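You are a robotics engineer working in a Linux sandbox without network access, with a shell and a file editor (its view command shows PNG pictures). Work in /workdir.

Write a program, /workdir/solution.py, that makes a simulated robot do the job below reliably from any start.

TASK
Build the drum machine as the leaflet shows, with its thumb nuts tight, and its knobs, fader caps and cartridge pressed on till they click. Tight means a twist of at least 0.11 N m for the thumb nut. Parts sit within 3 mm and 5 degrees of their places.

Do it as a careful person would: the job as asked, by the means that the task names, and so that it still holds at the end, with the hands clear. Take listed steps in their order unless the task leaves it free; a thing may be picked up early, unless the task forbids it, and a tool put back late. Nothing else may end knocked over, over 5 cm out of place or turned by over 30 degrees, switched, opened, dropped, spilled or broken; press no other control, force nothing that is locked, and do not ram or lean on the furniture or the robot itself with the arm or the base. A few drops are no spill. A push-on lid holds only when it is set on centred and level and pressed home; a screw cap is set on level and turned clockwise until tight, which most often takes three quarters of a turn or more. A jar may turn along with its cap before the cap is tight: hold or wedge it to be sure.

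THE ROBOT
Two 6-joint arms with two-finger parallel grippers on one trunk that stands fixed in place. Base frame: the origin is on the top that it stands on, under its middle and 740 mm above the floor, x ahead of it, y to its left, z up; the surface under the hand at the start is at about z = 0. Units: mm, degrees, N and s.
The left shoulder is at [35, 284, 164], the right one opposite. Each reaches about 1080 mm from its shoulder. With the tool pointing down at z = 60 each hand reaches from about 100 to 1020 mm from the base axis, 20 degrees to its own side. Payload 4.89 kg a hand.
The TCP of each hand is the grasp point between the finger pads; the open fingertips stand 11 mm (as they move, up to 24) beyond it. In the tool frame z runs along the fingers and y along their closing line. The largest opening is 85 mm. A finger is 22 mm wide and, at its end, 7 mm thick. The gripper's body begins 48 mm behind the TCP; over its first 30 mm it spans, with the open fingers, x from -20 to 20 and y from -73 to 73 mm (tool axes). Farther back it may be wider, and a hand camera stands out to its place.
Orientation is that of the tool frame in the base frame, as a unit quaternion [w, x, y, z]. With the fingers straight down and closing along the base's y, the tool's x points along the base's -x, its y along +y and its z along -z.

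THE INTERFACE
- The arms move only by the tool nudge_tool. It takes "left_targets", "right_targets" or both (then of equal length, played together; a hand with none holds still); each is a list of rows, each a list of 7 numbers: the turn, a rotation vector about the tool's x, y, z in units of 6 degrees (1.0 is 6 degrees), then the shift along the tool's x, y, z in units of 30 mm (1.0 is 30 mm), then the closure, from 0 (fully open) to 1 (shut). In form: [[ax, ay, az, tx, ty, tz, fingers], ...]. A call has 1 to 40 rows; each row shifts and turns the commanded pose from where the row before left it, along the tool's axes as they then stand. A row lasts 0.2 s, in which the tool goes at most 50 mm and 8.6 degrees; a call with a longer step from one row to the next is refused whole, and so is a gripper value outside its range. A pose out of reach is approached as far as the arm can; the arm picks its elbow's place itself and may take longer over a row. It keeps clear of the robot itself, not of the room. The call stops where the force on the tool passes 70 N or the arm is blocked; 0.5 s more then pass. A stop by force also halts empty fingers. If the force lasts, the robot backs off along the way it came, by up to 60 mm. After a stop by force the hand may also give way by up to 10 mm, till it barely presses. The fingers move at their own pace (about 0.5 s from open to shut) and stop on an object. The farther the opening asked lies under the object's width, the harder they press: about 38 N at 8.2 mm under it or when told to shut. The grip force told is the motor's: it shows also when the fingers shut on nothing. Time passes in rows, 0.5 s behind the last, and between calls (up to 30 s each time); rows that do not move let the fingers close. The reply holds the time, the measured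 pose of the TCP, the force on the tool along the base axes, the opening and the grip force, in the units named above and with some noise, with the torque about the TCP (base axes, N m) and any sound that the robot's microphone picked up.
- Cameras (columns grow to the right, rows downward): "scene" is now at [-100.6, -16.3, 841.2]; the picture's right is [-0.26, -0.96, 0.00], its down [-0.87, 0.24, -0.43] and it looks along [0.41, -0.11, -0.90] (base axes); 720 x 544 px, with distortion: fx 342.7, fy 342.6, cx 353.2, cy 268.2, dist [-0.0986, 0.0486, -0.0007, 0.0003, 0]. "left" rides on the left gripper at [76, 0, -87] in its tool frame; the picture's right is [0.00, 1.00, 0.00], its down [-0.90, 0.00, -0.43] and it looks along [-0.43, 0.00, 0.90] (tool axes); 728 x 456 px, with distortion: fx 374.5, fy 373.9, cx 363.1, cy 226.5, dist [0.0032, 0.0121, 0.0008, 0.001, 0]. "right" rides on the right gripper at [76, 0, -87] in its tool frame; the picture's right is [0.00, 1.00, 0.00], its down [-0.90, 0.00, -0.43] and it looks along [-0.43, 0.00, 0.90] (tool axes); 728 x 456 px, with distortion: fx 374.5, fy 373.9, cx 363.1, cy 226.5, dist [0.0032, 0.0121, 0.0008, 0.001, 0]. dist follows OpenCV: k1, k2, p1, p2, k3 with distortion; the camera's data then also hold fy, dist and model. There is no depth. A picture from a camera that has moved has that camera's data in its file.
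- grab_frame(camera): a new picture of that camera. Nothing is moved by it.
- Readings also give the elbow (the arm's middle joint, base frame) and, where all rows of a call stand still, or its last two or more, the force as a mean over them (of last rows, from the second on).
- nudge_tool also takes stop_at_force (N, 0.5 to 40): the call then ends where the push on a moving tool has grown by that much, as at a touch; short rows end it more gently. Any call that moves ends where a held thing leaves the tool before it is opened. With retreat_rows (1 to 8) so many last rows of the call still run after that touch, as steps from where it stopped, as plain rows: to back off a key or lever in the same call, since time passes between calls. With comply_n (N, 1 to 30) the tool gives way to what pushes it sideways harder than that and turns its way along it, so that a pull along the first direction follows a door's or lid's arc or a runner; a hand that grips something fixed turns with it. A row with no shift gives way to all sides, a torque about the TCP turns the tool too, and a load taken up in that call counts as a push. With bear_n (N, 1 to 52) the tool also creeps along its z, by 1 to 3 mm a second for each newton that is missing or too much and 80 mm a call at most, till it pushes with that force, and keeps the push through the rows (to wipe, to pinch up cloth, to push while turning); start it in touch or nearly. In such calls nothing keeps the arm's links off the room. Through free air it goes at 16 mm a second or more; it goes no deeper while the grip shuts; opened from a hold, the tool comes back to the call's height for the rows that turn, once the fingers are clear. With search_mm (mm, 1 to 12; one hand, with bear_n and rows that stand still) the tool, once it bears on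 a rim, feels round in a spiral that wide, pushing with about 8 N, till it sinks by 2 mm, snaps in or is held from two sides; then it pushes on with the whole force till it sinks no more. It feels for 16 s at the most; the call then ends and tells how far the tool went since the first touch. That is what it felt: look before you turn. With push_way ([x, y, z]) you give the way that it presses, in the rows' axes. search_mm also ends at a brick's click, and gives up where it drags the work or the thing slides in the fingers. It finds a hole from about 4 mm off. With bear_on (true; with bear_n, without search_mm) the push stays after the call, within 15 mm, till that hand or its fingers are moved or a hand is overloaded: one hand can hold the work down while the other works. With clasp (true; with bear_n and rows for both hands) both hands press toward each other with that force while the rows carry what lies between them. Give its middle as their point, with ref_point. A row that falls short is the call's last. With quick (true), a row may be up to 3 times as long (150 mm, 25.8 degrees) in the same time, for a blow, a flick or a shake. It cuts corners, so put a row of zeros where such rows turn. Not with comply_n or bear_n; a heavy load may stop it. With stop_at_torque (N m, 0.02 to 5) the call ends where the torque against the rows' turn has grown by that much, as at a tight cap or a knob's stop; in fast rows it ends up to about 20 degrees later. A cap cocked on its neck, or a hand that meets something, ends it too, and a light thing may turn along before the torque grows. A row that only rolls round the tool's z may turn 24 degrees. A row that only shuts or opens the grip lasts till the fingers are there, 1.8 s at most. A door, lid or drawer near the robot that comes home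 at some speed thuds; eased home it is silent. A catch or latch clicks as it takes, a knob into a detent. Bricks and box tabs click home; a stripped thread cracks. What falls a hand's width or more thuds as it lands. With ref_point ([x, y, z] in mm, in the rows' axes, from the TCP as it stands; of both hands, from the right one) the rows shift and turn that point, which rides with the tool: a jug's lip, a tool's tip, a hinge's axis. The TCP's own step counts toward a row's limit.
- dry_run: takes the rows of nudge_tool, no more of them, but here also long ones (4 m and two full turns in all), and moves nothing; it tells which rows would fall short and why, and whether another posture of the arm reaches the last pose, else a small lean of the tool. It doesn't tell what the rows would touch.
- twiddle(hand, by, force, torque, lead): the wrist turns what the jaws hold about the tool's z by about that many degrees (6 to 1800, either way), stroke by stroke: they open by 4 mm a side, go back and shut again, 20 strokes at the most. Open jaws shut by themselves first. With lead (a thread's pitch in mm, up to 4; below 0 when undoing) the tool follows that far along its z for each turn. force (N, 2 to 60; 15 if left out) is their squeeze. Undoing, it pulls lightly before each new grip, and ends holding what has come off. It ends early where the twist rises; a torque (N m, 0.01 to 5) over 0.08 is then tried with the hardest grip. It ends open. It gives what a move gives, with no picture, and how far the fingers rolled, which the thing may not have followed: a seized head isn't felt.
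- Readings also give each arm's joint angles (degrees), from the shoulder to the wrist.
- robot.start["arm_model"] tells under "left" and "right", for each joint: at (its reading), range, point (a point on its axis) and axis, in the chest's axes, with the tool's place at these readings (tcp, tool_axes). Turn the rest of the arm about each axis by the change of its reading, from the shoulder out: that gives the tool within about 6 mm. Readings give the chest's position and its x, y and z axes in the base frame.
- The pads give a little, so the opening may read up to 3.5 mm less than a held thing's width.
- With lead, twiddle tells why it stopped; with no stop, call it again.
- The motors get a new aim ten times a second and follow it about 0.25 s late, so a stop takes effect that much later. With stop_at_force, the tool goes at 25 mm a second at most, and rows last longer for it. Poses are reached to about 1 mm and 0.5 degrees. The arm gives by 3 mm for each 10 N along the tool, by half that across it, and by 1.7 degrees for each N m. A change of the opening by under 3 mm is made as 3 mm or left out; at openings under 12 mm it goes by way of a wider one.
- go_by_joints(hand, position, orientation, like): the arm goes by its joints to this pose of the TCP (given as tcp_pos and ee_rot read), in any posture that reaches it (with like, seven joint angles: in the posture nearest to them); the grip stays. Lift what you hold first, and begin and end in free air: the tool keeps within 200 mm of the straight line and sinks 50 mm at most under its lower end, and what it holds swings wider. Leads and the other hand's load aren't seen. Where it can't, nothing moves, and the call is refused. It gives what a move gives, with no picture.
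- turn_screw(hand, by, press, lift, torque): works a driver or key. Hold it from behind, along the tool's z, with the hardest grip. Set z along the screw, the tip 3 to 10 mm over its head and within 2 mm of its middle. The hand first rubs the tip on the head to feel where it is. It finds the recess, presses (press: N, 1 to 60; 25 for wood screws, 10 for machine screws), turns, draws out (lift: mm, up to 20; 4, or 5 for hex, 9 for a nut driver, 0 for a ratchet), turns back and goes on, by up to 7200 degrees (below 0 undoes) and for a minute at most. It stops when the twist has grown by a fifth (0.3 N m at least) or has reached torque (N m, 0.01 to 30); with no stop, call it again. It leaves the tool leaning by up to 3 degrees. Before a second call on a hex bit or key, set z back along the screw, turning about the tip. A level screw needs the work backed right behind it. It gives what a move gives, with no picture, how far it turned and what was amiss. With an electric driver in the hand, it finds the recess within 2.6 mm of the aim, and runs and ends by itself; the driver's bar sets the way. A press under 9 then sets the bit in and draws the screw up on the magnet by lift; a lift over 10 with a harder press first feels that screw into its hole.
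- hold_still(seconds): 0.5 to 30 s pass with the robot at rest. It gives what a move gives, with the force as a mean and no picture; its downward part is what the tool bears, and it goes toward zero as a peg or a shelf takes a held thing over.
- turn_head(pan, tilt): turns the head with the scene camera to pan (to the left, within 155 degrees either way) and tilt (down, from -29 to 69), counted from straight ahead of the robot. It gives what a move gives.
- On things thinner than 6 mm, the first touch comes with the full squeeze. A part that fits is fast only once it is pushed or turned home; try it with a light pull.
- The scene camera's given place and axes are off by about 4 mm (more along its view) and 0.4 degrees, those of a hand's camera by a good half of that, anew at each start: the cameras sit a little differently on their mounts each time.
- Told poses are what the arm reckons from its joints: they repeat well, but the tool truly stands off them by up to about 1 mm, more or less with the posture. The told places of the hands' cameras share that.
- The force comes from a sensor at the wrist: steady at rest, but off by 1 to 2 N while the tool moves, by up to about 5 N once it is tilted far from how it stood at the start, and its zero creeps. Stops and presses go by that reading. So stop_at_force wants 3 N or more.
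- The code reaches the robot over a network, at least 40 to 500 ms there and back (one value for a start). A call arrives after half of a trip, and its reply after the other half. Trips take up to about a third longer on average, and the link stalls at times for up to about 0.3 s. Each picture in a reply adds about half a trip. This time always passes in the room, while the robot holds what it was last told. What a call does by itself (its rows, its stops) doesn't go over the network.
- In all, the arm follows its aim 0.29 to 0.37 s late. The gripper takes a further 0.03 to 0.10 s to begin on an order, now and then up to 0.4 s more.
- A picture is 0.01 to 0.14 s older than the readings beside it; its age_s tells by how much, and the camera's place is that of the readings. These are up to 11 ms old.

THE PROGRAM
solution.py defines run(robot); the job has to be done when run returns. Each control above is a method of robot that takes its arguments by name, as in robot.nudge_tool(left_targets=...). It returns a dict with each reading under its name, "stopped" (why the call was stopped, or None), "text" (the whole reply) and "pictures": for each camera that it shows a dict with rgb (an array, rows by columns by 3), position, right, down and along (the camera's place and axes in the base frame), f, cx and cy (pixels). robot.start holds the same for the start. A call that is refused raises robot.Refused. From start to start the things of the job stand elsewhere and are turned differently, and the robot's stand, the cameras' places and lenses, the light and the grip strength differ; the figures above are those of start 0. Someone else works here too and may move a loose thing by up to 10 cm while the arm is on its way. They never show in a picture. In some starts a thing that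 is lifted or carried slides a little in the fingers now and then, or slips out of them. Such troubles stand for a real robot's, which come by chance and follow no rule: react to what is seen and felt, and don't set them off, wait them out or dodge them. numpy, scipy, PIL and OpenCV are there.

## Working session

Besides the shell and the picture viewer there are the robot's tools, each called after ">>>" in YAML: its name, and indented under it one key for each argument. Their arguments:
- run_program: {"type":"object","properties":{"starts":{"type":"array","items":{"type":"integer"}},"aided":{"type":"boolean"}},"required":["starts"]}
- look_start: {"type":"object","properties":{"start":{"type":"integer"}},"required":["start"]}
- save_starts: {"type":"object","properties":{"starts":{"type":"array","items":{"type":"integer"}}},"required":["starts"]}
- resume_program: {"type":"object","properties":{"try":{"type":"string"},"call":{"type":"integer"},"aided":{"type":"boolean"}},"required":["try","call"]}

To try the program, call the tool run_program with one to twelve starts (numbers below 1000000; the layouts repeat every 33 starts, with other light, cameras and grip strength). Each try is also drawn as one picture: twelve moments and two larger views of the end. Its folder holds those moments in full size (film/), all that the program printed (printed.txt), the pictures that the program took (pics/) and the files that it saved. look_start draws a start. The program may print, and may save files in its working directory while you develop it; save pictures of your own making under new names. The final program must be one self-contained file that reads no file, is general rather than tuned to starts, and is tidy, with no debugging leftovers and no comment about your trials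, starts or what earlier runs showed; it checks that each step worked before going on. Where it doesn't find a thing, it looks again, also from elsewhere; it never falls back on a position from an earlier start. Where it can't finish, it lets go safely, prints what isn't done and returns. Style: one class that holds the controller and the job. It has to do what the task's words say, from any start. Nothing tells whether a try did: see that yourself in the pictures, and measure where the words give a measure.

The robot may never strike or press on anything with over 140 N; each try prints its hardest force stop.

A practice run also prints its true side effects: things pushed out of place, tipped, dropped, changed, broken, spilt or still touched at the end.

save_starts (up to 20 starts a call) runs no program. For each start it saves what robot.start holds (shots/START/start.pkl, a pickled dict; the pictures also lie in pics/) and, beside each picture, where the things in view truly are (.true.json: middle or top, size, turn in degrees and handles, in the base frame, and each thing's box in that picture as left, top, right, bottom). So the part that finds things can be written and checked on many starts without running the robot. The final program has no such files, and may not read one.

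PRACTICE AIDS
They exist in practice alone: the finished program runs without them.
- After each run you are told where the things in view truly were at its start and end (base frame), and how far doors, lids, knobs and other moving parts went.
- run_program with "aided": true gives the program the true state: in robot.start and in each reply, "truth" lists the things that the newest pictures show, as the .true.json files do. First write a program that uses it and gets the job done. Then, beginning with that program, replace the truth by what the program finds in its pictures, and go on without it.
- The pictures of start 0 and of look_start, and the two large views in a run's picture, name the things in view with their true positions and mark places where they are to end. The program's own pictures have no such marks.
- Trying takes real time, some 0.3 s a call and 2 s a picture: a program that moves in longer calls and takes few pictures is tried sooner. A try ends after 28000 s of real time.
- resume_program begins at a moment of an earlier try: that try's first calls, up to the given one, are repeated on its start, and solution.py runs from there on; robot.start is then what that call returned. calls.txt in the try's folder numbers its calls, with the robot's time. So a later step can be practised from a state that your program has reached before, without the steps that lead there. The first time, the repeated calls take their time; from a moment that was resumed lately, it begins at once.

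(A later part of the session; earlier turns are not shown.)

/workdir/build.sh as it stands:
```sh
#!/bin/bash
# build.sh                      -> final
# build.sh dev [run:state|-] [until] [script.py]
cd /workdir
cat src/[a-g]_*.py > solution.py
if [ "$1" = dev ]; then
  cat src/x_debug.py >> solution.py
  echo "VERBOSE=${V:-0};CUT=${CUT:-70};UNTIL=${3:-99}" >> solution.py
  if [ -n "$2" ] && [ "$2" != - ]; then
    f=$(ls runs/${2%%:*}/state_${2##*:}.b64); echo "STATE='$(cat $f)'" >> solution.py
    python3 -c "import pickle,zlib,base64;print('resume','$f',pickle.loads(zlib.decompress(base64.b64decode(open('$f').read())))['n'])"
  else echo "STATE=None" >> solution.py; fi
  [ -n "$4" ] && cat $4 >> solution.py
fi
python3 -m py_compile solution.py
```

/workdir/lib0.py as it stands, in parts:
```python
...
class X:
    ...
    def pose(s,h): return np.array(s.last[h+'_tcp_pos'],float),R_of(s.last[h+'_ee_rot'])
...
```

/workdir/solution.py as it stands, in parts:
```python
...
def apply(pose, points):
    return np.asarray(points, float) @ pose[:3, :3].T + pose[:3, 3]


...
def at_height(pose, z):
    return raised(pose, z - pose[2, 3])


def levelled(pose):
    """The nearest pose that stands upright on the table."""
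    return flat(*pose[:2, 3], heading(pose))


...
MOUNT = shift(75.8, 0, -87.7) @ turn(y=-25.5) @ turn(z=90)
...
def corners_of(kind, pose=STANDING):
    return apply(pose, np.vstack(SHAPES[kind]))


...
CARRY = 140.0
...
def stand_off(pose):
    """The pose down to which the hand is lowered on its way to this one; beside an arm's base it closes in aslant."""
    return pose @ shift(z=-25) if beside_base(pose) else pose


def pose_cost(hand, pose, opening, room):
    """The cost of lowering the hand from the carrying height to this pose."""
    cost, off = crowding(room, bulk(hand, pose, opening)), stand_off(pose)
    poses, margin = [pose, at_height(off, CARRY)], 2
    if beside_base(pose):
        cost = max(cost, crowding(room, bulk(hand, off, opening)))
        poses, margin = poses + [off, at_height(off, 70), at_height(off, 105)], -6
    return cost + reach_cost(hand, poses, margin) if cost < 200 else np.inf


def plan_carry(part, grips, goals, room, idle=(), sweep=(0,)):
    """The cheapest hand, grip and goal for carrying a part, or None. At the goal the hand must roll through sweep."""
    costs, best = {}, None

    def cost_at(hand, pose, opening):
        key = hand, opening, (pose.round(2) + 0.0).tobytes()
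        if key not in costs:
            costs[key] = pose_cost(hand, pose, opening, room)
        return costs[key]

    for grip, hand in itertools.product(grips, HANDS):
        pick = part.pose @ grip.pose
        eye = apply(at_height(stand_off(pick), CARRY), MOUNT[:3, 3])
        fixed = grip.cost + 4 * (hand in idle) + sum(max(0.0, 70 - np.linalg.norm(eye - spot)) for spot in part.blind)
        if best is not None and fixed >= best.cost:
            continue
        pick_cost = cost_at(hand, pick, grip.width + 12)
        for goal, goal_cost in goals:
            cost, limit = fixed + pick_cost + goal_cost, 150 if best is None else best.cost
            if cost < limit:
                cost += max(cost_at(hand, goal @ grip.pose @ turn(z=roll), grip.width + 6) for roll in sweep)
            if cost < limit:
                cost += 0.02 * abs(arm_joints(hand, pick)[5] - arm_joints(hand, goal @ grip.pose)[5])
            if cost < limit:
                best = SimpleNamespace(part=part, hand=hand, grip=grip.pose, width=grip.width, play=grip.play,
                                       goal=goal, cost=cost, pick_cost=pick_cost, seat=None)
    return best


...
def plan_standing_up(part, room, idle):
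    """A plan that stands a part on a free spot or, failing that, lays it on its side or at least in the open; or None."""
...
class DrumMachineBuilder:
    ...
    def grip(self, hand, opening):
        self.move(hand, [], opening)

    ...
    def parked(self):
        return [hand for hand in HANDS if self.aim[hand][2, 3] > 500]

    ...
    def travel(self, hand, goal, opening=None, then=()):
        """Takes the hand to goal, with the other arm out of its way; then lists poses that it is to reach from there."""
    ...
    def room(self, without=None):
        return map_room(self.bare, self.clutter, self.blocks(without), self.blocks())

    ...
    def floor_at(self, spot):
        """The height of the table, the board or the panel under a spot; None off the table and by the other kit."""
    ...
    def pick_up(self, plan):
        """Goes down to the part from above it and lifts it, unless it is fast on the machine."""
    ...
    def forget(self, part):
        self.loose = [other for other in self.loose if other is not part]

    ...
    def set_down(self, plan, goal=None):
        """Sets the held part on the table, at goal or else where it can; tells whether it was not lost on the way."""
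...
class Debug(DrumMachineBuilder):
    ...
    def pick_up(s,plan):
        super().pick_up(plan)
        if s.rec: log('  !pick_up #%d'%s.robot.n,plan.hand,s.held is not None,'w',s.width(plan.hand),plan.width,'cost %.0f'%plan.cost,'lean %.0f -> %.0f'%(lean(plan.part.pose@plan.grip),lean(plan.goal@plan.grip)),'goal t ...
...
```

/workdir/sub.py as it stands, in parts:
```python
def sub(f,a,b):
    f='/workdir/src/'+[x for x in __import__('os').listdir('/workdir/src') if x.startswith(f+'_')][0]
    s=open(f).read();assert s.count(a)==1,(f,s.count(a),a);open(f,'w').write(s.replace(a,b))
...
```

```bash
cd /workdir && cat src/f_robot.py
```

```text
# ---------------------------------------------------------------- the controller and the job

SURVEY = (("right", 400, -270, 0), ("right", 330, -560, -90), ("right", 250, -190, 180),
          ("left", 400, 140, 0), ("left", 250, 150, 180))
SEARCH = (("right", 440, -40, 0), ("left", 440, 120, 40), ("right", 430, -400, -30), ("left", 380, 300, 0),
          ("right", 330, -120, 90), ("left", 300, 60, -90), ("right", 300, -700, -90), ("left", 240, 20, 0),
          ("right", 240, -120, 0), ("right", 400, -560, 0))


class DrumMachineBuilder:
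    """Drives the two arms and builds the drum machine."""

    def __init__(self, robot):
        self.robot, self.reading, self.sounds = robot, robot.start, ""
        self.aim = {hand: self.tool(hand) for hand in HANDS}
        self.opening = dict.fromkeys(HANDS, 85.0)
        self.mount, self.wood = dict.fromkeys(HANDS, MOUNT), {}
        self.bare, self.clutter = np.zeros(MAP_SIZE, bool), np.zeros(MAP_SIZE, bool)
        self.case = self.panel = self.held = None
        self.case_seen = self.panel_on = False
        self.loose, self.fitted = [], []

    # ------------------------------------------------------------ moving

    def tool(self, hand):
        w, x, y, z = self.reading[hand + "_ee_rot"]
        pose = shift(*self.reading[hand + "_tcp_pos"])
        pose[:3, :3] = Rotation.from_quat([x, y, z, w]).as_matrix()
        return pose

    def width(self, hand):
        return self.reading[hand + "_width"]

    def listen(self, reading):
        self.reading = reading
        self.sounds += str(reading.get("heard", ""))

    def move(self, hand, poses, opening=None, step=45.0, angle=8.0, **options):
        """Moves through the poses and tells whether the hand got to the last one unhindered."""
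        if opening is not None:
            self.opening[hand] = opening
        steps = steps_along(self.aim[hand], poses, step, angle) or [self.aim[hand]]
        for first in range(0, len(steps), 39):
            path = [self.aim[hand], *steps[first:first + 39]]
            rows = [row_between(a, b, self.opening[hand]) for a, b in zip(path, path[1:] + path[-1:])]
            self.listen(self.robot.nudge_tool(**{hand + "_targets": rows}, **options))
            if not (self.reading["stopped"] or options or self.is_at(hand, path[-1], 2)):
                self.listen(self.robot.nudge_tool(**{hand + "_targets": rows[-1:] * 2}))
            if self.reading["stopped"] or "bear_n" in options or not self.is_at(hand, path[-1], 4):
                self.aim[hand] = self.tool(hand)
                return False
            self.aim[hand] = path[-1]
        return True

    def is_at(self, hand, pose, tolerance):
        return max(apart(pose, self.tool(hand))) < tolerance

    def grip(self, hand, opening):
        self.move(hand, [], opening)

    def feel(self, hand, goal, force=6.0, slack=0.0, step=5.0):
        """Goes slowly toward goal and tells whether it got there without a touch.

        A stop further than slack from the goal counts only if it comes again at the same place."""
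        force += lean(goal) / 25
        left = np.inf
        for _ in range(4):
            if self.move(hand, [goal], step=step, angle=2.0, stop_at_force=force):
                return True
            before, left = left, apart(goal, self.aim[hand])[0]
            if left < slack or before - left < 1.5:
                break
        return False

    def line_up(self, hand, goal):
        """Goes to goal by feel and takes out the sideways error that the joints leave."""
        if not self.feel(hand, goal):
            return False
        for _ in range(3):
            error = (goal - self.tool(hand))[:2, 3]
            if np.linalg.norm(error) < 0.25:
                break
            self.move(hand, [shift(*0.8 * error) @ self.aim[hand]])
        return True

    def rise(self, hand, height=CARRY):
        if self.aim[hand][2, 3] < height - 1:
            self.move(hand, [raised(self.aim[hand], 6), at_height(self.aim[hand], height)], step=25.0)

    def parked(self):
        return [hand for hand in HANDS if self.aim[hand][2, 3] > 500]

    def make_way(self, hand, poses, loads=()):
        """Parks the other arm where it is clear of this one at these poses, and of what it carries."""
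        other = other_hand(hand)
        body = np.vstack([body_at(hand, [pose for pose in poses if arm_joints(hand, pose) is not None]), *loads])
        merits = [min(gap(body, parked), 40) + 15 * (apart(self.aim[other], park)[0] < 10)
                  for park, parked in zip(PARKS[other], PARKED_BODIES[other])]
        park = PARKS[other][int(np.argmax(merits))]
        if apart(self.aim[other], park)[0] >= 10:
            self.rise(other)
            self.fly(other, park)

    def turn_back(self, hand, way, **pace):
        """Goes back along a way from where the hand has come to a stop on it."""
        self.move(hand, way[:max(nearest_on(way, self.aim[hand]), 1)][::-1], **pace)

    def fly(self, hand, goal, opening=None):
        """Goes through the air to goal and tells whether it got there with what it holds; if hindered, it turns back."""
        other, held = other_hand(hand), self.width(hand) if opening is None else 0.0
        way = way_through_air(hand, self.aim[hand], goal, self.room(), body_at(other, [self.aim[other]]))
        arrived = self.move(hand, way[1:], opening)
        if not (arrived or self.reading["stopped"]):
            arrived = self.move(hand, way[min(nearest_on(way, self.aim[hand]) + 1, len(way) - 1):])
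        if self.width(hand) < held - 4:
            return False
        if not arrived:
            self.turn_back(hand, way)
        return arrived

    def travel(self, hand, goal, opening=None, then=()):
        """Takes the hand to goal, with the other arm out of its way; then lists poses that it is to reach from there."""
        self.make_way(hand, [goal, at_height(goal, 280), *then, *(route(hand, self.aim[hand], goal) or [])])
        if not self.fly(hand, goal, opening):
            return False
        error = inverse(goal) @ self.tool(hand)
        self.aim[hand] = nudged(goal, 0.5 * np.r_[error[:3, 3], rotvec(error)])
        return True

    # ------------------------------------------------------------ seeing

    def look(self, hand):
        picture = self.robot.grab_frame(camera=hand)["pictures"][hand]
        tool = told_pose(picture) @ inverse(MOUNT)
        tool[:3, 3] = self.reading[hand + "_tcp_pos"]
        view = make_view(picture, tool @ self.mount[hand])
        view.tool, view.hidden = tool, covered(view, placed(tool, hand_blocks(self.width(hand))))
        self.wood[hand] = weigh_colours(view, self.wood.get(hand))
        return view

    def fitted_blocks(self):
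        return [corners for part in self.fitted for corners in placed(part.pose, SHAPES[part.kind])]

    def blocks(self, without=None, parts=True):
        """The known things as blocks, but for the one that is to be taken."""
        things = [(part, part_blocks(part)) for part in self.loose if parts]
        things += [] if self.case is None else [(self.case, placed(self.case, CASE_BLOCKS + self.fitted_blocks()))]
        things += [] if self.panel is None else [(self.panel, placed(self.panel, PANEL_BLOCKS))]
        return [corners for thing, blocks in things for corners in blocks if thing is not without]

    def room(self, without=None):
        return map_room(self.bare, self.clutter, self.blocks(without), self.blocks())

    def parts_in(self, view):
        """The parts that a view shows on the table, clear of the machine and of the other kit."""
        unit_blocks = self.blocks(parts=False)
        behind = covered(view, unit_blocks, 0)
        return [part for part in find_parts(view) if part.merit > 0.45 and sample(behind, [part.pixel]).item() < 0.5
                and sample(stamp(unit_blocks) + self.clutter, cells(part.pose[None, :3, 3]), 1).item() == 0]

    def take_stock(self, view):
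        """Brings the map and the list of loose parts up to date with a view."""
        bare = bare_table(view)
        self.bare |= bare
        for part in self.loose:
            part.seen = False
        for found in self.parts_in(view):
            near = [part for part in self.loose if part.colour == found.colour and not part.seen
                    and apart(part.pose, found.pose)[0] < 20]
            if not near:
                found.blind = []
                self.loose.append(found)
            part = near[0] if near else found
            if found.scale > 0.8 * part.scale or apart(part.pose, found.pose)[0] > 5 or found.kind != part.kind:
                vars(part).update(vars(found), pose=nearest_alike(found.kind, found.pose, part.pose))
            part.seen = True
        self.loose = [part for part in self.loose if part.seen or sample(
            bare, cells(apply(part.pose, block(3, 3, 5, 9)))).mean() < 0.8]

    def scout(self, hand, x, y, yaw):
        """Looks over the table from on high."""
        if not self.travel(hand, flat(x, y, yaw, 330) @ DOWN, 0):
            return
        view = self.look(hand)
        if not self.case_seen:
            self.find_case(view)
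        if not self.panel_on:
            panel = find_loose_panel(view)
            self.panel = panel.pose if panel else self.panel
        self.take_stock(view)

    def lookouts(self, near):
        """Places to look from: first over the points in near, then all the others, the nearer ones first."""
        def distance(place):
            return min((np.linalg.norm(apply(flat(*place[1:]), [110, 0, 0])[:2] - point) for point in near), default=0)

        close = [("left" if y > 100 else "right", np.clip(x - 110, 250, 400), y, 0) for x, y in near]
        for hand, x, y, yaw in close + sorted(SEARCH + SURVEY, key=distance):
            yield hand, x, max(y, table_end(self.bare) + 150), yaw

    def search(self, find, near=()):
        """Looks from one place after another till find() gives something; gives that, or None."""
        for place in self.lookouts(near):
            found = find()
            if found:
                return found
            self.scout(*place)
        return find()

    def locate_case(self):
        if not self.search(lambda: self.case_seen):
            raise RuntimeError("the case was not found")

    def find_case(self, view, held=()):
        """Measures the case, or the panel on it, in a view; tells whether that worked."""
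        edges, height = (PANEL_EDGES, PANEL_SEAT) if self.panel_on else (CASE_EDGES, 0.0)
        fit = None
        if self.case is not None:
            hidden = view.hidden | covered(view, placed(self.case, self.fitted_blocks()) + list(held))
            fit = refind(view, edges, raised(levelled(self.case), height), [3, 3, 1.5, 0.2, 0.2, 1], hidden)
        fit = fit or find_unit(view, edges, height + PANEL_THICKNESS if self.panel_on else 24, height)
        self.case_seen = fit is not None
        if self.case_seen:
            self.case = raised(fit.pose, -height)
            self.panel = fit.pose if self.panel_on else self.panel
        return self.case_seen

    def calibrate(self, hand):
        """Finds how the hand's camera sits on it, from views of the case from four sides."""
        room, sightings = self.room(), []
        poses = [min((self.case @ flat(x, y, yaw, 170) @ DOWN for x in (0, -60, 60, -110, 110) for y in (0, 40)),
                     key=lambda pose: pose_cost(hand, pose, 0, room)) for yaw in (20, 110, 200, 290)]
        poses = [pose for pose in poses if pose_cost(hand, pose, 0, room) < 60]
        for pose in sorted(poses, key=lambda pose: arm_joints(hand, pose)[5]):
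            if self.travel(hand, pose, 0):
                view = self.look(hand)
                if self.find_case(view):
                    sightings.append((view.tool, inverse(view.pose) @ self.case))
                self.take_stock(view)
        if sightings:
            self.mount[hand] = fit_mount(sightings)

    # ------------------------------------------------------------ looking for a part that has fallen

    def without_known(self, view, colour):
        """The view with all that is known to have this colour hidden."""
        blocks = [corners for part in self.loose if part.colour == colour for corners in placed(part.pose, SHAPES[part.kind])]
        blocks += [corners for part in self.fitted if part.colour == colour
                   for corners in placed(self.case @ part.pose, SHAPES[part.kind])]
        blocks += [] if self.panel is None else placed(self.panel, PANEL_MARKS.get(colour, []))
        blocks += [] if self.panel_on else placed(self.case, CASE_MARKS.get(colour, []))
        view.hidden |= covered(view, blocks)
        board = covered(view, placed(self.case, CASE_BLOCKS[:1]), 0) & (paint_of(view, "green") > 0.42)
        if colour == "green" and not self.panel_on and board.any():
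            view.hidden |= board & (view.light < np.median(view.light[board]) + 0.25)
        return view

    def floor_at(self, spot):
        """The height of the table, the board or the panel under a spot; None off the table and by the other kit."""
        tops = [(self.case, PANEL_SEAT + PANEL_THICKNESS if self.panel_on else BOARD), (self.panel, PANEL_THICKNESS)]
        for pose, top in tops:
            if pose is not None and (np.abs(apply(inverse(pose), spot)[:2]) < (150, 85)).all():
                return top
        open_table = (spread_out(self.bare.astype(np.uint8), 24) > 0) & ~self.clutter
        return 0.0 if sample(open_table, cells([spot])).item() > 0.5 else None

    def odd_spots(self, view, kind, colour):
        """Where a view shows patches that could be a part of this kind and that nothing known explains."""
        spots = []
        for blob in blobs(self.without_known(view, colour), colour, 3):
            on_machine, on_table = (on_level(view, blob.middle, z)[0] for z in (45, 9))
            spot = on_machine if (self.floor_at(on_machine) or 0) > PANEL_THICKNESS else on_table
            floor = self.floor_at(spot)
            if floor is not None and (floor or blob.bare > 0.15) and is_about_as_large(blob, kind, scale_at(view, spot)):
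                spots.append(spot)
        return spots

    def views_round(self, spot):
        """Close and clear views of a spot from three sides, by the hand that gets there best."""
        room = self.room()
        wary = SimpleNamespace(tight=spread_out(room.tight, 25), wide=spread_out(room.tight, 40))

        def sides_for(hand):
            options, chosen = [], []
            for side, slant, z in itertools.product(range(0, 360, 30), (-70, -35, 35, 70), (CARRY, 230)):
                pose = flat(*spot[:2], side, z) @ shift(-135) @ turn(z=slant) @ shift(76) @ DOWN
                in_the_way = crowding(room, np.linspace(spot - 7 * UP, apply(pose, MOUNT[:3, 3]), 40)[2:])
                options.append((pose_cost(hand, pose, 0, wary) + min(in_the_way, 80) + 0.3 * (z - CARRY), side, pose))
            for _ in range(3):
                chosen.append(min(options, key=lambda option: option[0]))
                options = [(cost + max(0, 100 - abs(wrap(side - chosen[-1][1]))), side, pose) for cost, side, pose in options]
            return sum(cost for cost, _, _ in chosen), hand, [pose for cost, _, pose in chosen if cost < 120]

        _, hand, poses = min(map(sides_for, HANDS))
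        poses.sort(key=lambda pose: arm_joints(hand, pose)[5])
        return [self.look(hand) for pose in poses if self.travel(hand, pose, 0)]

    def inspect(self, kind, colour, spot):
        """The part at a spot, however it lies, as measured from several sides; or None."""
        sights = [sight(self.without_known(view, colour), kind, colour, spot) for view in self.views_round(spot)]
        sights = [seen for seen in sights if seen is not None]
        if len(sights) < 2:
            return None
        pose, misfit = fit_fallen(sights, kind, spot, self.floor_at(spot))
        floor, low = self.floor_at(corners_of(kind, pose).mean(0)), corners_of(kind, pose)[:, 2].min()
        if floor is None or not -6 < low - floor < 20 or misfit > 0.2 + 0.05 * length_of(kind):
            return None
        return SimpleNamespace(kind=kind, colour=colour, pose=pose, scale=0.0, blind=[])

    def find_fallen(self, kind, colour, point):
        """A part of this kind that is not among the known ones, sought first near a point; or None."""
        tried = []
        for hand, x, y, yaw in self.lookouts([point]):
            if not self.travel(hand, flat(x, y, yaw, 330) @ DOWN, 0):
                continue
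            view = self.look(hand)
            self.find_case(view)
            for spot in sorted(self.odd_spots(view, kind, colour), key=lambda spot: np.linalg.norm(spot[:2] - point)):
                if all(np.linalg.norm(spot[:2] - other[:2]) > 15 for other in tried):
                    tried.append(spot)
                    part = self.inspect(kind, colour, spot)
                    if part is not None:
                        return part
        return None
```

```bash
cd /workdir && cat src/g_job.py
```

```text
    # ------------------------------------------------------------ carrying a part

    def plan_part(self, part, seat):
        """A plan that takes the part to its seat or, where that is better, first to a free spot on the table."""
        room, kind = self.room(without=part), part.kind
        goals, idle = [(goal, 0) for goal in alike(kind, self.case @ seat)], self.parked()

        def direct(part):
            if kind == "nut":
                return (plan_carry(part, upright_grips(kind, [0]), goals, room, idle, (0, 40, 80, 120, 160))
                        or plan_carry(part, upright_grips(kind, [0]), goals, room, idle, (0, 40)))
            return plan_carry(part, upright_grips(kind), goals, room, idle)

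        if lean(part.pose) > 30:
            return plan_standing_up(part, room, idle)
        plan = direct(part)
        if plan is not None:
            plan.seat = inverse(self.case) @ plan.goal
        if plan is None or plan.cost > 20:
            grips = upright_grips(kind) + upright_grips(kind, (-12, 12, -24, 24, -36), 5)
            relay = plan_carry(part, grips, set_down_poses(kind, free_spots(room)), room, idle)
            onward = relay and direct(SimpleNamespace(pose=relay.goal, blind=[]))
            if onward:
                relay.cost += onward.cost + 15
                return cheapest([plan, relay])
        return plan

    def take(self, plan):
        """Looks at the part from close by and picks it up; tells whether it is in the hand."""
        hand, part, opening = plan.hand, plan.part, plan.width + 12
        before, above = part.pose, at_height(stand_off(part.pose @ plan.grip), CARRY)
        part.seen = False
        if self.travel(hand, above, opening, [before @ plan.grip]):
            self.take_stock(self.look(hand))
        if part.seen:
            pick, (distance, angle) = part.pose @ plan.grip, apart(before, part.pose)
            if distance > 8 or angle > 15 or pose_cost(hand, pick, opening, self.room(part)) > plan.pick_cost + 15:
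                return False
            self.pick_up(plan)
        part.blind.append(apply(above, MOUNT[:3, 3]))
        if self.held is not None or len(part.blind) > 3:
            self.forget(part)
        return self.held is not None

    def pick_up(self, plan):
        """Goes down to the part from above it and lifts it, unless it is fast on the machine."""
        hand, pick = plan.hand, plan.part.pose @ plan.grip
        off = stand_off(pick)
        if self.move(hand, [at_height(off, CARRY - 25)]) and self.feel(hand, off) and (off is pick or self.feel(hand, pick)):
            on_machine = (self.floor_at(plan.part.pose[:3, 3]) or 0) > PANEL_THICKNESS
            if self.grasp(plan, plan.part.pose) and on_machine and not self.feel(hand, raised(self.aim[hand], 10), 4):
                self.let_go(plan)
        if off is not pick:
            self.move(hand, [at_height(off, self.aim[hand][2, 3] + 20)], step=10.0)
        self.rise(hand)

    def forget(self, part):
        self.loose = [other for other in self.loose if other is not part]

    def grasp(self, plan, pose):
        """Shuts the fingers on the thing at this pose; opens them again if it is not between them."""
        opening = self.opening[plan.hand]
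        plan.grip = inverse(pose) @ self.tool(plan.hand)
        plan.grip[:3, 3] -= plan.grip[:3, 1] * (plan.grip[:3, 1] @ plan.grip[:3, 3])
        self.grip(plan.hand, 0)
        self.held = plan
        if not self.holds(plan):
            self.grip(plan.hand, opening)
        return self.held is not None

    def holds(self, plan):
        if not -plan.play < self.width(plan.hand) - plan.width < 2:
            self.held = None
        return self.held is not None

    def let_go(self, plan):
        self.grip(plan.hand, plan.width + 6)
        self.held = None

    def bring(self, plan, goal):
        """Carries the held part to above goal; tells whether it got there."""
        pose = goal @ plan.grip
        arrived = self.holds(plan) and self.travel(plan.hand, at_height(pose, CARRY), then=[pose])
        return self.holds(plan) and arrived

    def set_down(self, plan, goal=None):
        """Sets the held part on the table, at goal or else where it can; tells whether it was not lost on the way."""
        hand, part = plan.hand, plan.part
        for _ in range(4):
            if goal is None:
                room = self.room()
                goal = min((pose for pose, _ in tipped_poses(part.kind, free_spots(room), plan.grip, (0, -90, 90, 180))),
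                           key=lambda pose: pose_cost(hand, pose @ plan.grip, plan.width + 6, room))
            pose = goal @ plan.grip
            if self.bring(plan, goal) and self.move(hand, [raised(pose, 65)]):
                self.feel(hand, raised(pose, -1), slack=4)
            held, down = self.holds(plan), self.tool(hand)[2, 3] < pose[2, 3] + max(9, 0.4 * length_of(part.kind))
            if held and down:
                self.let_go(plan)
                part.pose, part.scale, part.blind = goal if lean(goal) > 45 else levelled(goal), 0.0, []
                self.loose.append(part)
            self.rise(hand)
            if down or not held:
                return held
            self.clutter |= stamp(placed(goal, SHAPES[part.kind])) > 0
            goal = None
        raise RuntimeError(f"the {part.colour} {part.kind} could not be set down")

    def recover(self, kind, colour, point):
        """Finds a part that has gone astray near a point and stands it on the table; tells whether that worked."""
        for _ in range(8):
            part = self.find_fallen(kind, colour, point)
            if part is None:
                break
            if part.pose[2, 2] > 0.9 and corners_of(kind, part.pose)[:, 2].min() < 4 and self.floor_at(part.pose[:3, 3]) == 0:
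                part.pose = levelled(part.pose)
                self.loose.append(part)
                return True
            plan = plan_standing_up(part, self.room(), self.parked())
            if plan is None:
                break
            pick = part.pose @ plan.grip
            if self.travel(plan.hand, at_height(stand_off(pick), CARRY), plan.width + 12, [pick]):
                self.pick_up(plan)
            if self.held is not None:
                self.set_down(plan, plan.goal)
                self.forget(part)
            point = self.aim[plan.hand][:2, 3]
        return False

    # ------------------------------------------------------------ fitting a part

    def hover(self, plan):
        """Brings the held part over its seat and measures the case from there; tells whether that worked."""
        hand = plan.hand
        for _ in range(3):
            before = self.case
            if not self.bring(plan, before @ plan.seat):
                break
            held = placed(self.tool(hand) @ inverse(plan.grip), SHAPES[plan.part.kind])
            if self.find_case(self.look(hand), held) and max(apart(before, self.case)) < 6:
                return True
            if not self.case_seen:
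                self.rise(hand, 300)
                self.find_case(self.look(hand))
            if not self.case_seen or pose_cost(hand, self.case @ plan.seat @ plan.grip, plan.width + 6, self.room()) > 150:
                break
        return False

    def bear(self, hand, force, **options):
        """Presses straight down."""
        way = [float(value) for value in -self.aim[hand][2, :3]]
        self.move(hand, [self.aim[hand]] * 5, bear_n=force, push_way=way, **options)

    def insert(self, plan):
        """Feels the held part into its fit; tells whether it went in."""
        hand, rule, goal = plan.hand, KINDS[plan.part.kind], self.case @ plan.seat @ plan.grip

        def height():
            return self.tool(hand)[2, 3] - goal[2, 3] - rule.rest

        self.sounds = ""
        self.move(hand, [at_height(goal, CARRY - 20)])
        if not self.line_up(hand, raised(goal, rule.rim + 12)):
            return False
        self.feel(hand, raised(self.aim[hand], -rule.rim - 15), 5, slack=rule.rest + 6)
        if not self.holds(plan) or (height() < 2.5 and not rule.snaps):
            return self.holds(plan)
        self.bear(hand, 25 if rule.snaps else 8, search_mm=3)
        sank = "snap" in self.sounds or "two sides" in (self.reading["stopped"] or "")
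        return self.holds(plan) and (sank or height() < (7 if plan.part.kind == "pad" else 2.5))

    def twiddle(self, hand, turns, **options):
        """Turns a nut clockwise, or back, for as many strokes as one call takes; gives by how many turns."""
        self.listen(self.robot.twiddle(hand=hand, by=360 * turns, lead=float(np.copysign(PITCH, turns)), **options))
        self.aim[hand], self.opening[hand] = self.tool(hand), self.width(hand)
        return abs(float(self.reading.get("fingers rolled", 0))) / 360

    def screw_down(self, plan):
        """Turns the nut on its stud till it is tight; where the fingers slip, a lower twist that is enough will do."""
        hand, turns = plan.hand, 0.0
        self.line_up(hand, at_height(self.tool(hand), (self.case @ plan.seat @ plan.grip)[2, 3] + KINDS["nut"].rest))
        for limit, torque in ((7.2, 0.2), (8.0, 0.16), (8.8, 0.14)):
            while turns < limit - 0.1:
                turns += max(0.3, self.twiddle(hand, min(5.0, limit - turns), torque=torque))
                if "torque asked" in (self.reading["stopped"] or ""):
                    return True
        return False

    def touch_top(self, plan):
        """Sets the shut fingertips on the part and gives how far its top stands over where it belongs."""
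        hand, top = plan.hand, length_of(plan.part.kind)
        pose = self.aim[hand].copy()
        pose[:3, 3] = apply(self.case @ plan.seat, [0, 0, top]) - tip_reach(0) * pose[:3, 2]
        pose = raised(pose, 11 * np.sin(np.radians(lean(pose))))
        over = max(pose[2, 3] + 20, self.aim[hand][2, 3] + 3)
        self.move(hand, [at_height(self.aim[hand], over + 2), at_height(pose, over)], step=15.0)
        self.grip(hand, 0)
        self.feel(hand, raised(pose, -6), 4, slack=8)
        return self.tool(hand)[2, 3] - pose[2, 3]

    def make_fast(self, plan):
        """Lets go of the part and screws or presses it home; gives whether it is home, and how high it stands."""
        kind = plan.part.kind
        self.let_go(plan)
        tight = kind != "nut" or self.screw_down(plan)
        self.let_go(plan)
        excess = self.touch_top(plan)
        if KINDS[kind].snaps and -3 < excess < 9 and (excess > 1 or "snap" not in self.sounds):
            self.bear(plan.hand, 32)
            excess = self.touch_top(plan)
        return tight and -3 < excess < 2, excess

    def take_off(self, plan, excess):
        """Takes a part that is not home off its fit again; tells whether it is in the hand."""
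        hand, pose = plan.hand, raised(self.case @ plan.seat, max(excess, 0))
        self.move(hand, [raised(self.aim[hand], 10)])
        self.travel(hand, at_height(pose @ plan.grip, CARRY), plan.width + 10)
        if self.line_up(hand, pose @ plan.grip) and self.grasp(plan, pose) and plan.part.kind == "nut":
            turns = max(excess, 0) / PITCH
            while turns < 7.5:
                turns += max(0.3, self.twiddle(hand, max(-5.0, turns - 7.6), force=25))
            self.grip(hand, 0)
        self.move(hand, [raised(self.aim[hand], 25)], step=5.0)
        return self.holds(plan)

    def fell_on_seat(self, plan):
        """Feels whether a part that has slipped out right over its seat has dropped onto it.

        A pad feels the same on any side, so it has to be looked at instead."""
        kind, aside = plan.part.kind, np.linalg.norm((self.aim[plan.hand] - self.case @ plan.seat @ plan.grip)[:2, 3])
        return kind != "pad" and aside < 15 and not self.holds(plan) and self.touch_top(plan) > KINDS[kind].rest - 4.5

    def put_on(self, plan):
        """Takes the held part to its seat on the machine and makes it fast; tells whether that worked."""
        for _ in range(3):
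            over = self.hover(plan)
            went_in = over and self.insert(plan)
            fell = not went_in and self.fell_on_seat(plan)
            if went_in or fell:
                home, excess = self.make_fast(plan)
                if home:
                    self.rise(plan.hand)
                    self.fitted.append(SimpleNamespace(kind=plan.part.kind, colour=plan.part.colour, pose=plan.seat))
                    return True
                self.take_off(plan, excess)
            self.rise(plan.hand)
            if fell or not over:
                break
        if self.holds(plan):
            self.set_down(plan)
        return False

    def fit_part(self, kind, colour, seat):
        def known():
            return [part for part in self.loose if (part.kind, part.colour) == (kind, colour)]

        def best_plan():
            return (cheapest(self.plan_part(part, seat) for part in known() if lean(part.pose) < 30)
                    or cheapest(self.plan_part(part, seat) for part in known() if lean(part.pose) >= 30))

        last, vain_searches = [], 0
        for _ in range(14):
            self.locate_case()
            plan = self.search(best_plan, [part.pose[:2, 3] for part in known()] + last)
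            if plan is None:
                vain_searches += 1
                for part in known():
                    self.forget(part)
                if vain_searches > 2 or not self.recover(kind, colour, (last or [self.case[:2, 3]])[0]):
                    raise RuntimeError(f"no {colour} {kind} was found that a hand can carry")
                continue
            taken = self.take(plan)
            if taken and plan.seat is not None and self.put_on(plan):
                return
            astray = taken and (plan.seat is not None or not self.set_down(plan, plan.goal))
            last = [self.aim[plan.hand][:2, 3]]
            if astray:
                self.forget(plan.part)
                self.recover(kind, colour, last[0])
        raise RuntimeError(f"the {colour} {kind} did not go on")

    # ------------------------------------------------------------ the panel

    def find_panel(self, view):
        """Measures the loose panel in a view; tells whether that worked."""
        tipping = 0.2 if self.panel[2, 3] < 10 else 2.0
        fit = refind(view, PANEL_EDGES, self.panel, [3, 3, 1.5, tipping, tipping, 1]) or find_loose_panel(view)
        self.panel = fit.pose if fit else None
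        return fit is not None

    def panel_in_hand(self, plan):
        """Measures how the held panel hangs in the hand; gives its pose, or None."""
        view = self.look(plan.hand)
        fit = find_held_panel(view, plan.grip)
        if not self.holds(plan) or fit is None:
            return None
        plan.grip = plan.grip @ inverse(fit.pose) @ view.tool
        return view.tool @ inverse(plan.grip)

    def take_panel(self, plan):
        """Measures the case, then the panel, and lifts the panel; tells whether it hangs well in the hand."""
        hand, case, panel = plan.hand, self.case, self.panel
        if panel[2, 3] < 10 and not (self.travel(hand, at_height(case @ plan.grip, CARRY), 30)
                                     and self.find_case(self.look(hand)) and max(apart(case, self.case)) < 8):
            return False
        if not (self.travel(hand, at_height(panel @ plan.pick, CARRY), 30, [pose @ plan.grip for pose in plan.way])
                and self.find_panel(self.look(hand)) and max(apart(panel, self.panel)) < 8):
            return False
        plan.start = levelled(self.panel) if panel[2, 3] < 10 else self.panel
        self.make_way(hand, [pose @ plan.grip for pose in plan.way], map(panel_body, plan.way))
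        self.move(hand, [at_height(plan.start @ plan.pick, CARRY - 15)])
        if self.line_up(hand, raised(plan.start @ plan.pick, 6)):
            self.grip(hand, 15)
            self.feel(hand, raised(self.aim[hand], -12), 4, slack=8)
            self.grip(hand, 0)
            self.held = plan
        if self.holds(plan):
            self.move(hand, [raised(self.aim[hand], 25), plan.way[0] @ plan.grip], **GENTLY)
            pose = self.panel_in_hand(plan)
            if pose is not None and lean(pose) < 8:
                return True
        self.put_panel_back(plan)
        return False

    def put_panel_back(self, plan):
        """Lowers the panel, if it is held, to where it was taken from, and lifts the hand off it."""
        if self.holds(plan):
            self.feel(plan.hand, raised(plan.start @ plan.grip, -1), slack=4)
        self.grip(plan.hand, 30)
        self.held = None
        self.rise(plan.hand)

    def lay_panel(self, plan):
        """Carries the panel to the case and lowers it over the pads and shafts; tells whether it lies home."""
        hand, seat = plan.hand, at_height(levelled(self.case), self.case[2, 3] + PANEL_SEAT)
        way = plan.way[:-1] + [at_height(seat, PANEL_CARRY)] * 2
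        hangs = all(self.move(hand, [pose @ plan.grip for pose in way[first:first + 5]], **GENTLY)
                    and self.panel_in_hand(plan) is not None for first in range(0, len(way), 5))
        for x, y, yaw in ((0, 0, 0), (0, 0, 0), (0, 1, 0), (0, -1, 0), (1, 0, 0), (-1, 0, 0), (0, 0, 0.4), (0, 0, -0.4)):
            if not hangs:
                break
            self.line_up(hand, seat @ flat(x, y, yaw, 21) @ plan.grip)
            self.feel(hand, raised(self.aim[hand], -25), slack=7, step=2.0)
            pose = self.panel_in_hand(plan)
            if pose is not None and np.abs(apply(inverse(seat) @ pose, PANEL_BLOCKS[0][:4])[:, 2]).max() < 5:
                self.grip(hand, 19)
                self.held, self.panel = None, pose
                self.rise(hand)
                self.panel_on = self.find_panel(self.look(hand)) and max(apart(seat, self.panel)) < 3
                return self.panel_on
            self.move(hand, [at_height(self.aim[hand], PANEL_CARRY + plan.grip[2, 3])], **GENTLY)
            hangs = self.panel_in_hand(plan) is not None
        if self.holds(plan):
            self.move(hand, [raised(self.aim[hand], 80)], **GENTLY)
            self.turn_back(hand, [raised(pose @ plan.grip, 80) for pose in way], **GENTLY)
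        else:
            self.panel = None
        self.put_panel_back(plan)
        return False

    def fit_panel(self):
        def best_plan():
            if self.panel is None:
                return None
            return plan_panel(self.panel, raised(self.case, PANEL_SEAT), self.room(without=self.panel))

        for attempt in range(10):
            self.locate_case()
            plan = self.search(best_plan)
            if plan is None:
                raise RuntimeError("the panel was not found where a hand can carry it")
            if plan.cost > 20 and attempt == 0:
                self.scout("right", 300, max(self.panel[1, 3], table_end(self.bare) + 150), -90)
            elif self.take_panel(plan) and self.lay_panel(plan):
                self.bare |= spread_out(stamp(placed(plan.start, PANEL_BLOCKS)), 10) > 0
                return
        raise RuntimeError("the panel did not go on")

    # ------------------------------------------------------------ the job

    def survey(self):
        for hand in HANDS:
            back = self.aim[hand].copy()
            back[0, 3], back[2, 3] = min(back[0, 3], 420), 380
            self.move(hand, [back], 0)
        for place in SURVEY:
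            self.scout(*place)
        self.locate_case()
        self.clutter = other_work(self.bare, self.blocks())
        for hand in HANDS[::-1]:
            self.calibrate(hand)

    def steps(self):
        yield "survey", self.survey
        for (x, colour), y in itertools.product(zip(COLUMNS, COLOURS), WELL_ROWS):
            yield f"{colour} pad", functools.partial(self.fit_part, "pad", colour, shift(x, y, BOARD))
        yield "panel", self.fit_panel
        for x, y in STUDS:
            yield "thumb nut", functools.partial(self.fit_part, "nut", "yellow", shift(x, y, 37))
        for x, colour in zip(COLUMNS, COLOURS):
            yield f"{colour} knob", functools.partial(self.fit_part, "knob", colour, shift(x, POT_ROW, 38))
        for x, y in LEVERS:
            yield "fader cap", functools.partial(self.fit_part, "cap", "black", flat(x, y, 90, 38))
        yield "cartridge", functools.partial(self.fit_part, "cartridge", "orange", shift(*SOCKET, 12.7))

    def clear_away(self):
        """Lowers what is still held till it rests, lets go of it and lifts both hands clear."""
        if self.held is not None:
            self.feel(self.held.hand, at_height(self.aim[self.held.hand], 0))
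            self.let_go(self.held)
        for hand in HANDS:
            self.rise(hand, 260)

    def build(self):
        steps = list(self.steps())
        try:
            while steps:
                steps[0][1]()
                del steps[0]
        except (RuntimeError, self.robot.Refused) as trouble:
            print(f"Stopped: {trouble}. Not done: {', '.join(name for name, _ in steps)}.")
        else:
            print("The drum machine is built.")
        self.clear_away()


def run(robot):
    DrumMachineBuilder(robot).build()
```

```bash
cd /workdir && cat src/x_debug.py chk.sh sub.py
```

```text
import pickle, zlib, base64, time, traceback, sys
np.set_printoptions(suppress=True, precision=1, linewidth=200)
LOG=open('log.txt','w')
def log(*a): print(*[round(float(x),1) if isinstance(x,float) else x for x in a],file=LOG,flush=True)
def six(T): return np.r_[T[:3,3],rotvec(turn(z=-heading(T))@T)[:2],heading(T)]
def tsix(T): return six(T@DOWN)
class Spy:
    def __init__(s,r,n): s.r=r; s.n=n; s.start=r.start; s.Refused=r.Refused; s.last={}
    def __getattr__(s,k):
        f=getattr(s.r,k)
        def g(**a):
            s.n+=1; r=f(**a); s.last=r
            o={k:(round(float(v),2) if isinstance(v,float) else v) for k,v in a.items() if not k.endswith('targets')}
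            h='left' if 'left_targets' in a or a.get('hand')=='left' else 'right'
            o.pop('push_way',0);o.pop('hand',0)
            if k!='grab_frame':
                st=r.get('stopped') or ''
                odd=(st and 'changed by as much' not in st and 'two sides' not in st and 'torque asked' not in st) or r.get('heard','snap')!='snap' or 'leant' in r['text'] or 'would meet' in r['text']
                known=[a+b for a in HANDS for b in ('_tcp_pos','_ee_rot','_wrist_force','_moment','_width','_gripper_force','_joint angles','_elbow',"_mean force"," joints allow a turn about the tool's z of")]+['stopped','text','clock','chest position','chest axes','head pan, tilt','truth','pictures']
                log('  !#%d'%s.n if odd else '   .%d'%s.n,k[:5],h[0],o or '',r[h+'_tcp_pos'],'F',r[h+'_wrist_force'],'w',r[h+'_width'],st[:130] if odd else st[-0:60].replace('the force on the tool','')[:45],{k[-40:]:str(v)[:120] for k,v in r.items() if k not in known and not k.startswith(('stopped in','stops so','hardest'))} or '')
            return r
        return g
class Debug(DrumMachineBuilder):
    def __init__(s,robot):
        st=pickle.loads(zlib.decompress(base64.b64decode(STATE))) if STATE else None
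        super().__init__(Spy(robot,st['n'] if st else 0))
        s.step=0;s.rec=0
        if st: vars(s).update(st['vars']); s.sounds='';s.mount={h:s.mount.get(h,MOUNT) for h in HANDS}
    def checkpoint(s,name):
        v={k:x for k,x in vars(s).items() if k!='robot'};v['reading']={k:x for k,x in v['reading'].items() if k!='pictures'}
        open('state_%s.b64'%name,'wb').write(base64.b64encode(zlib.compress(pickle.dumps(dict(n=s.robot.n,vars=v)))))
    def look(s,hand):
        v=super().look(hand);s.view=None
        d={k:x for k,x in vars(v).items() if k in('pose','lens','dist','tool')}
        d.update(rgb=v.rgb.astype(np.uint8),hand=hand,width=s.width(hand),wood=s.wood[hand],case=s.case,panel=s.panel,fitted=s.fitted,truth=s.robot.last.get('truth'),plan=getattr(s,'plan',None),held=s.held is not None,loose=s.loose)
        pickle.dump(d,open('v%04d.pkl'%s.robot.n,'wb'));log('   .%d look'%s.robot.n,hand[0])
        p=s.held
        if p is not None and hasattr(p,'part'):
            f=fit_edges(v,placed(inverse(p.grip),SHAPES[p.part.kind]),v.tool,[1.5,0.3,3.0,0.2,1.5,0.2],(14,8,5,3,2,2),paint=paint_of(v,p.part.colour));d=inverse(v.tool)@f.pose
            log('  held #%d'%s.robot.n,p.part.kind,d[:3,3],rotvec(d),'%.2f %d'%(f.share,f.count),[(np.round(apply(inverse(v.tool@inverse(p.grip)),t['centre'])-[0,0,t['size'][2]/2*(t['tilt']<30)],1),t['tilt']) for t in s.robot.last.get('truth',[]) if p.part.kind in t['name'] and t['centre'][2]>75])
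        return v
    def take(s,plan):
        s.plan=plan
        log(' take #%d'%s.robot.n,plan.part.colour,plan.part.kind,plan.hand,six(plan.part.pose),'cost %.0f'%plan.cost,'' if plan.seat is not None else 'RELAY %s'%tsix(plan.goal@plan.grip),'tool',tsix(plan.part.pose@plan.grip)[3:])
        r=super().take(plan)
        if not r: log('  !take FAILED #%d'%s.robot.n,s.width(plan.hand),'seen',plan.part.seen,six(plan.part.pose))
        return r
    def holds(s,plan):
        was=s.held;r=super().holds(plan)
        if was is not None and not r: log('  !LOST #%d'%s.robot.n,s.width(plan.hand),tsix(s.tool(plan.hand)))
        return r
    def inspect(s,kind,colour,spot):
        n=s.robot.n;p=super().inspect(kind,colour,spot);T=[(t['centre'],t['tilt']) for t in s.robot.last.get('truth',[]) if kind in t['name'] and np.hypot(*np.subtract(t['centre'],spot)[:2])<25]
        log('  !inspect #%d-%d'%(n,s.robot.n),colour,kind,spot,p and (corners_of(kind,p.pose).mean(0),'tilt %.0f low %.1f'%(np.degrees(np.arccos(p.pose[2,2])),corners_of(kind,p.pose)[:,2].min())),T);return p
    def recover(s,*a):
        s.rec+=1;r=super().recover(*a);s.rec-=1;log('  !recover #%d'%s.robot.n,r,'t=%.0f cpu=%.0f'%(s.reading['clock'],time.process_time()));return r
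    def pick_up(s,plan):
        super().pick_up(plan)
        if s.rec: log('  !pick_up #%d'%s.robot.n,plan.hand,s.held is not None,'w',s.width(plan.hand),plan.width,'cost %.0f'%plan.cost,'lean %.0f -> %.0f'%(lean(plan.part.pose@plan.grip),lean(plan.goal@plan.grip)),'goal tilt %.0f'%np.degrees(np.arccos(plan.goal[2,2])))
    def insert(s,plan):
        n=s.robot.n;r=super().insert(plan);d=s.tool(plan.hand)-s.case@plan.seat@plan.grip
        log('  %sinsert #%d'%('' if r else '!',s.robot.n),plan.part.kind,r,d[:3,3],s.sounds,'case',six(s.case)[[0,1,2,5]]);return r
    def make_fast(s,plan):
        r=super().make_fast(plan);log('  %sfast #%d'%('' if r[0] else '!',s.robot.n),plan.part.kind,r[0],r[1],s.sounds);return r
    def fell_on_seat(s,plan):
        n=s.robot.n;r=super().fell_on_seat(plan)
        if s.robot.n>n: log('  !fell_on_seat #%d'%s.robot.n,r,s.tool(plan.hand)[2,3])
        return r
    def scout(s,*a):
        super().scout(*a)
        if s.step: log('  !scout #%d'%s.robot.n,a[0],np.array(a[1:]))
    def find_case(s,*a):
        b=s.case;r=super().find_case(*a)
        if s.step and (not r or max(apart(b,s.case))>4): log('  !case #%d'%s.robot.n,r,six(b),six(s.case))
        return r
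    def take_panel(s,plan):
        s.plan=None;log(' panel #%d'%s.robot.n,plan.hand,six(s.panel),'cost %.0f'%plan.cost,tsix(plan.grip));r=super().take_panel(plan)
        if not r: log('  !take_panel FAILED #%d'%s.robot.n)
        return r
    def lay_panel(s,plan):
        r=super().lay_panel(plan);log('  %slay_panel #%d'%('' if r else '!',s.robot.n),r,s.panel is not None and six(inverse(s.case)@s.panel));return r
    def panel_in_hand(s,plan):
        g=super().panel_in_hand(plan)
        log('  panel in hand #%d'%s.robot.n,None if g is None else (tsix(plan.grip),six(inverse(s.case)@g)),[(t['centre'],t['yaw'],t['tilt']) for t in s.robot.last.get('truth',[]) if 'panel' in t['name']])
        return g
    def calibrate(s,hand):
        super().calibrate(hand);d=inverse(MOUNT)@s.mount[hand];log(' mount',hand,d[:3,3],rotvec(d)*10)
    def fly(s,hand,goal,*k):
        r=super().fly(hand,goal,*k)
        if not r: log('  !fly FAILED #%d'%s.robot.n,hand,tsix(goal),tsix(s.tool(hand)))
        return r
    def survey(s):
        super().survey();log(' survey',six(s.case),s.panel is not None and six(s.panel),{k:sum(p.kind==k for p in s.loose) for k in KINDS})
    def steps(s):
        def wrap(i,name,f):
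            def g():
                s.step=i;s.checkpoint('%02d'%i)
                log('== %d %s #%d t=%.0f cpu=%.0f'%(i,name,s.robot.n,s.reading['clock'],time.process_time()));f()
            return g
        return [(name,wrap(i,name,f)) for i,(name,f) in enumerate(super().steps()) if s.step<=i<UNTIL]
def run(robot):
    s=Debug(robot)
    try: script(s)
    except Exception: log('  !CRASH',traceback.format_exc());print('CRASH')
    s.step+=1;s.checkpoint('last');log('END #%d t=%.0f'%(s.robot.n,s.reading['clock']))
def script(s): s.build()
#!/bin/bash
for d in runs/$1_*; do echo "## $d"; grep -E '^ *!|END|RELAY.*nut|nut.*RELAY' $d/log.txt | grep -v '!case #[0-9]* True' | cut -c1-${2:-170} | awk '/!scout/{n++;next} {if(n)print "   scouts",n;n=0;print}' | head -${3:-14}; done
def sub(f,a,b):
    f='/workdir/src/'+[x for x in __import__('os').listdir('/workdir/src') if x.startswith(f+'_')][0]
    s=open(f).read();assert s.count(a)==1,(f,s.count(a),a);open(f,'w').write(s.replace(a,b))
def between(f,a,b,new):
    f='/workdir/src/'+[x for x in __import__('os').listdir('/workdir/src') if x.startswith(f+'_')][0]
    s=open(f).read();assert s.count(a)==1,(f,s.count(a),a);i=s.index(a);j=s.index(b,i+1) if b else len(s);open(f,'w').write(s[:i]+new+s[j:])
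```

```bash
cd /workdir && cp -r src src_v5 && cat > s1.py <<'EOF'
from sub import *
sub('g','''        """Finds a part that has gone astray near a point and stands it on the table; tells whether that worked."""
        for _ in range(8):''','''        """Finds a part that has gone astray near a point and stands it on the table; tells whether that worked."""
        failed = []
        for _ in range(8):''')
sub('g','''            if part.pose[2, 2] > 0.9 and corners_of(kind, part.pose)[:, 2].min() < 4 and self.floor_at(part.pose[:3, 3]) == 0:
                part.pose = levelled(part.pose)
                self.loose.append(part)
                return True
            plan = plan_standing_up(part, self.room(), self.parked())
            if plan is None:
                break
            pick = part.pose @ plan.grip
            if self.travel(plan.hand, at_height(stand_off(pick), CARRY), plan.width + 12, [pick]):
                self.pick_up(plan)
            if self.held is not None:
                self.set_down(plan, plan.goal)
                self.forget(part)
''','''            on_table = corners_of(kind, part.pose)[:, 2].min() < 4 and self.floor_at(part.pose[:3, 3]) == 0
            if on_table and part.pose[2, 2] > 0.9:
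                part.pose = levelled(part.pose)
                self.loose.append(part)
                return True
            part.failed = failed
            plan = plan_standing_up(part, self.room(), self.parked())
            if plan is None:
                break
            pick = part.pose @ plan.grip
            if self.travel(plan.hand, above(pick), plan.width + 12, [pick]):
                self.pick_up(plan)
            failed = [*failed[-3:], eye_above(pick)]
            if self.held is not None:
                self.set_down(plan, plan.goal)
                self.forget(part)
                failed = []
''')
sub('g','''        before, above = part.pose, at_height(stand_off(part.pose @ plan.grip), CARRY)
        part.seen = False
        if self.travel(hand, above, opening, [before @ plan.grip]):''','''        before, part.seen = part.pose, False
        if self.travel(hand, above(before @ plan.grip), opening, [before @ plan.grip]):''')
sub('g','''part.blind.append(apply(above, MOUNT[:3, 3]))''','''part.blind.append(eye_above(before @ plan.grip))''')
sub('e','''def pose_cost(hand, pose, opening, room):''','''def above(pose):
    return at_height(stand_off(pose), CARRY)


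def eye_above(pose):
    """Where the hand's camera is before the hand goes down to this pose."""
    return apply(above(pose), MOUNT[:3, 3])


def pose_cost(hand, pose, opening, room):''')
sub('e','''poses, margin = [pose, at_height(off, CARRY)], 2''','''poses, margin = [pose, above(pose)], 2''')
sub('e','''        eye = apply(at_height(stand_off(pick), CARRY), MOUNT[:3, 3])
        fixed = grip.cost + 4 * (hand in idle) + sum(max(0.0, 70 - np.linalg.norm(eye - spot)) for spot in part.blind)
''','''        fixed = grip.cost + 4 * (hand in idle)
        fixed += sum(max(0.0, 70 - np.linalg.norm(eye_above(pick) - eye)) for eye in part.blind)
''')
sub('e','''    """The cheapest hand, grip and goal for carrying a part, or None. At the goal the hand must roll through sweep."""''','''    """The cheapest hand, grip and goal for carrying a part, or None.

    At the goal the hand must roll through sweep. Grips like those that have failed on this part cost more."""''')
EOF
python3 s1.py && sed -i 's/part\.blind/part.failed/g; s/found\.blind/found.failed/g; s/blind=\[\]/failed=[]/g' src/*.py && grep -n blind src/*.py e8.py e9.py redo.py; ./build.sh && awk 'length>120{print FILENAME":"FNR": "length": "$0}' src/[a-g]*.py; python3 -m pyflakes solution.py 2>&1 | head; python3 - <<'EOF'
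import ast,re
s=open('/workdir/solution.py').read()
t=ast.parse(s)
names=set()
for n in ast.walk(t):
    if isinstance(n,(ast.FunctionDef,ast.ClassDef)): names.add(n.name)
for n in t.body:
    if isinstance(n,ast.Assign):
        for x in ast.walk(n.targets[0]):
            if isinstance(x,ast.Name): names.add(x.id)
for n in sorted(names):
    c=len(re.findall(r'\b'+n+r'\b',s))
    if c<2: print('unused',n)
print(len(s.splitlines()))
EOF
```

```text
src/c_see.py:103: 122:     """How far along each normal the best edge lies, and whether there is one. In a one-channel image only falls count."""
src/c_see.py:226: 122:         paint = np.max([(a * red + b * blue - np.abs(b * red - a * blue)) / (a * a + b * b) for a, b in TINTS[colour]], 0)
src/e_room.py:63: 123:     What is neither table nor known may rise steeply away from the robot, as the leaflets do up to the wall behind them."""
src/e_room.py:187: 123:          "cap": SimpleNamespace(widths={0: 24, 1: 14}, middle=8, past=4, foot=3, period=180, rim=11, rest=1.2, snaps=True),
src/e_room.py:188: 122:          "cartridge": SimpleNamespace(widths={1: 10}, middle=37, past=6, foot=28, period=180, rim=24, rest=3, snaps=True)}
src/e_room.py:205: 122:     """A way to hold a part: the tool's pose in its frame, its width there, a cost, and by how much it may be narrower."""
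src/e_room.py:348: 122:     """A plan that stands a part on a free spot or, failing that, lays it on its side or at least in the open; or None."""
src/e_room.py:354: 121:         plan = cheapest(plan_carry(part, [grip], tipped_poses(kind, spots, grip.pose, (0, -10, 10, -20, 20)), room, idle)
src/e_room.py:373: 122:                                hang=shift(131.8 * x, 22 * y, 27.8) @ turn(y=4.3 * x, z=-1.5 * x * y) @ turn(z=yaw) @ DOWN)
src/f_robot.py:111: 121:         """Goes through the air to goal and tells whether it got there with what it holds; if hindered, it turns back."""
src/f_robot.py:124: 121:         """Takes the hand to goal, with the other arm out of its way; then lists poses that it is to reach from there."""
src/f_robot.py:249: 126:         blocks = [corners for part in self.loose if part.colour == colour for corners in placed(part.pose, SHAPES[part.kind])]
src/f_robot.py:276: 121:             if floor is not None and (floor or blob.bare > 0.15) and is_about_as_large(blob, kind, scale_at(view, spot)):
src/f_robot.py:293: 126:                 options = [(cost + max(0, 100 - abs(wrap(side - chosen[-1][1]))), side, pose) for cost, side, pose in options]
src/g_job.py:49: 125:         if self.move(hand, [at_height(off, CARRY - 25)]) and self.feel(hand, off) and (off is pick or self.feel(hand, pick)):
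src/g_job.py:92: 121:                 goal = min((pose for pose, _ in tipped_poses(part.kind, free_spots(room), plan.grip, (0, -90, 90, 180))),
src/g_job.py:151: 123:             if not self.case_seen or pose_cost(hand, self.case @ plan.seat @ plan.grip, plan.width + 6, self.room()) > 150:
src/g_job.py:345: 121:         for x, y, yaw in ((0, 0, 0), (0, 0, 0), (0, 1, 0), (0, -1, 0), (1, 0, 0), (-1, 0, 0), (0, 0, 0.4), (0, 0, -0.4)):
python3.13: No module named pyflakes
unused __init__
1915
```

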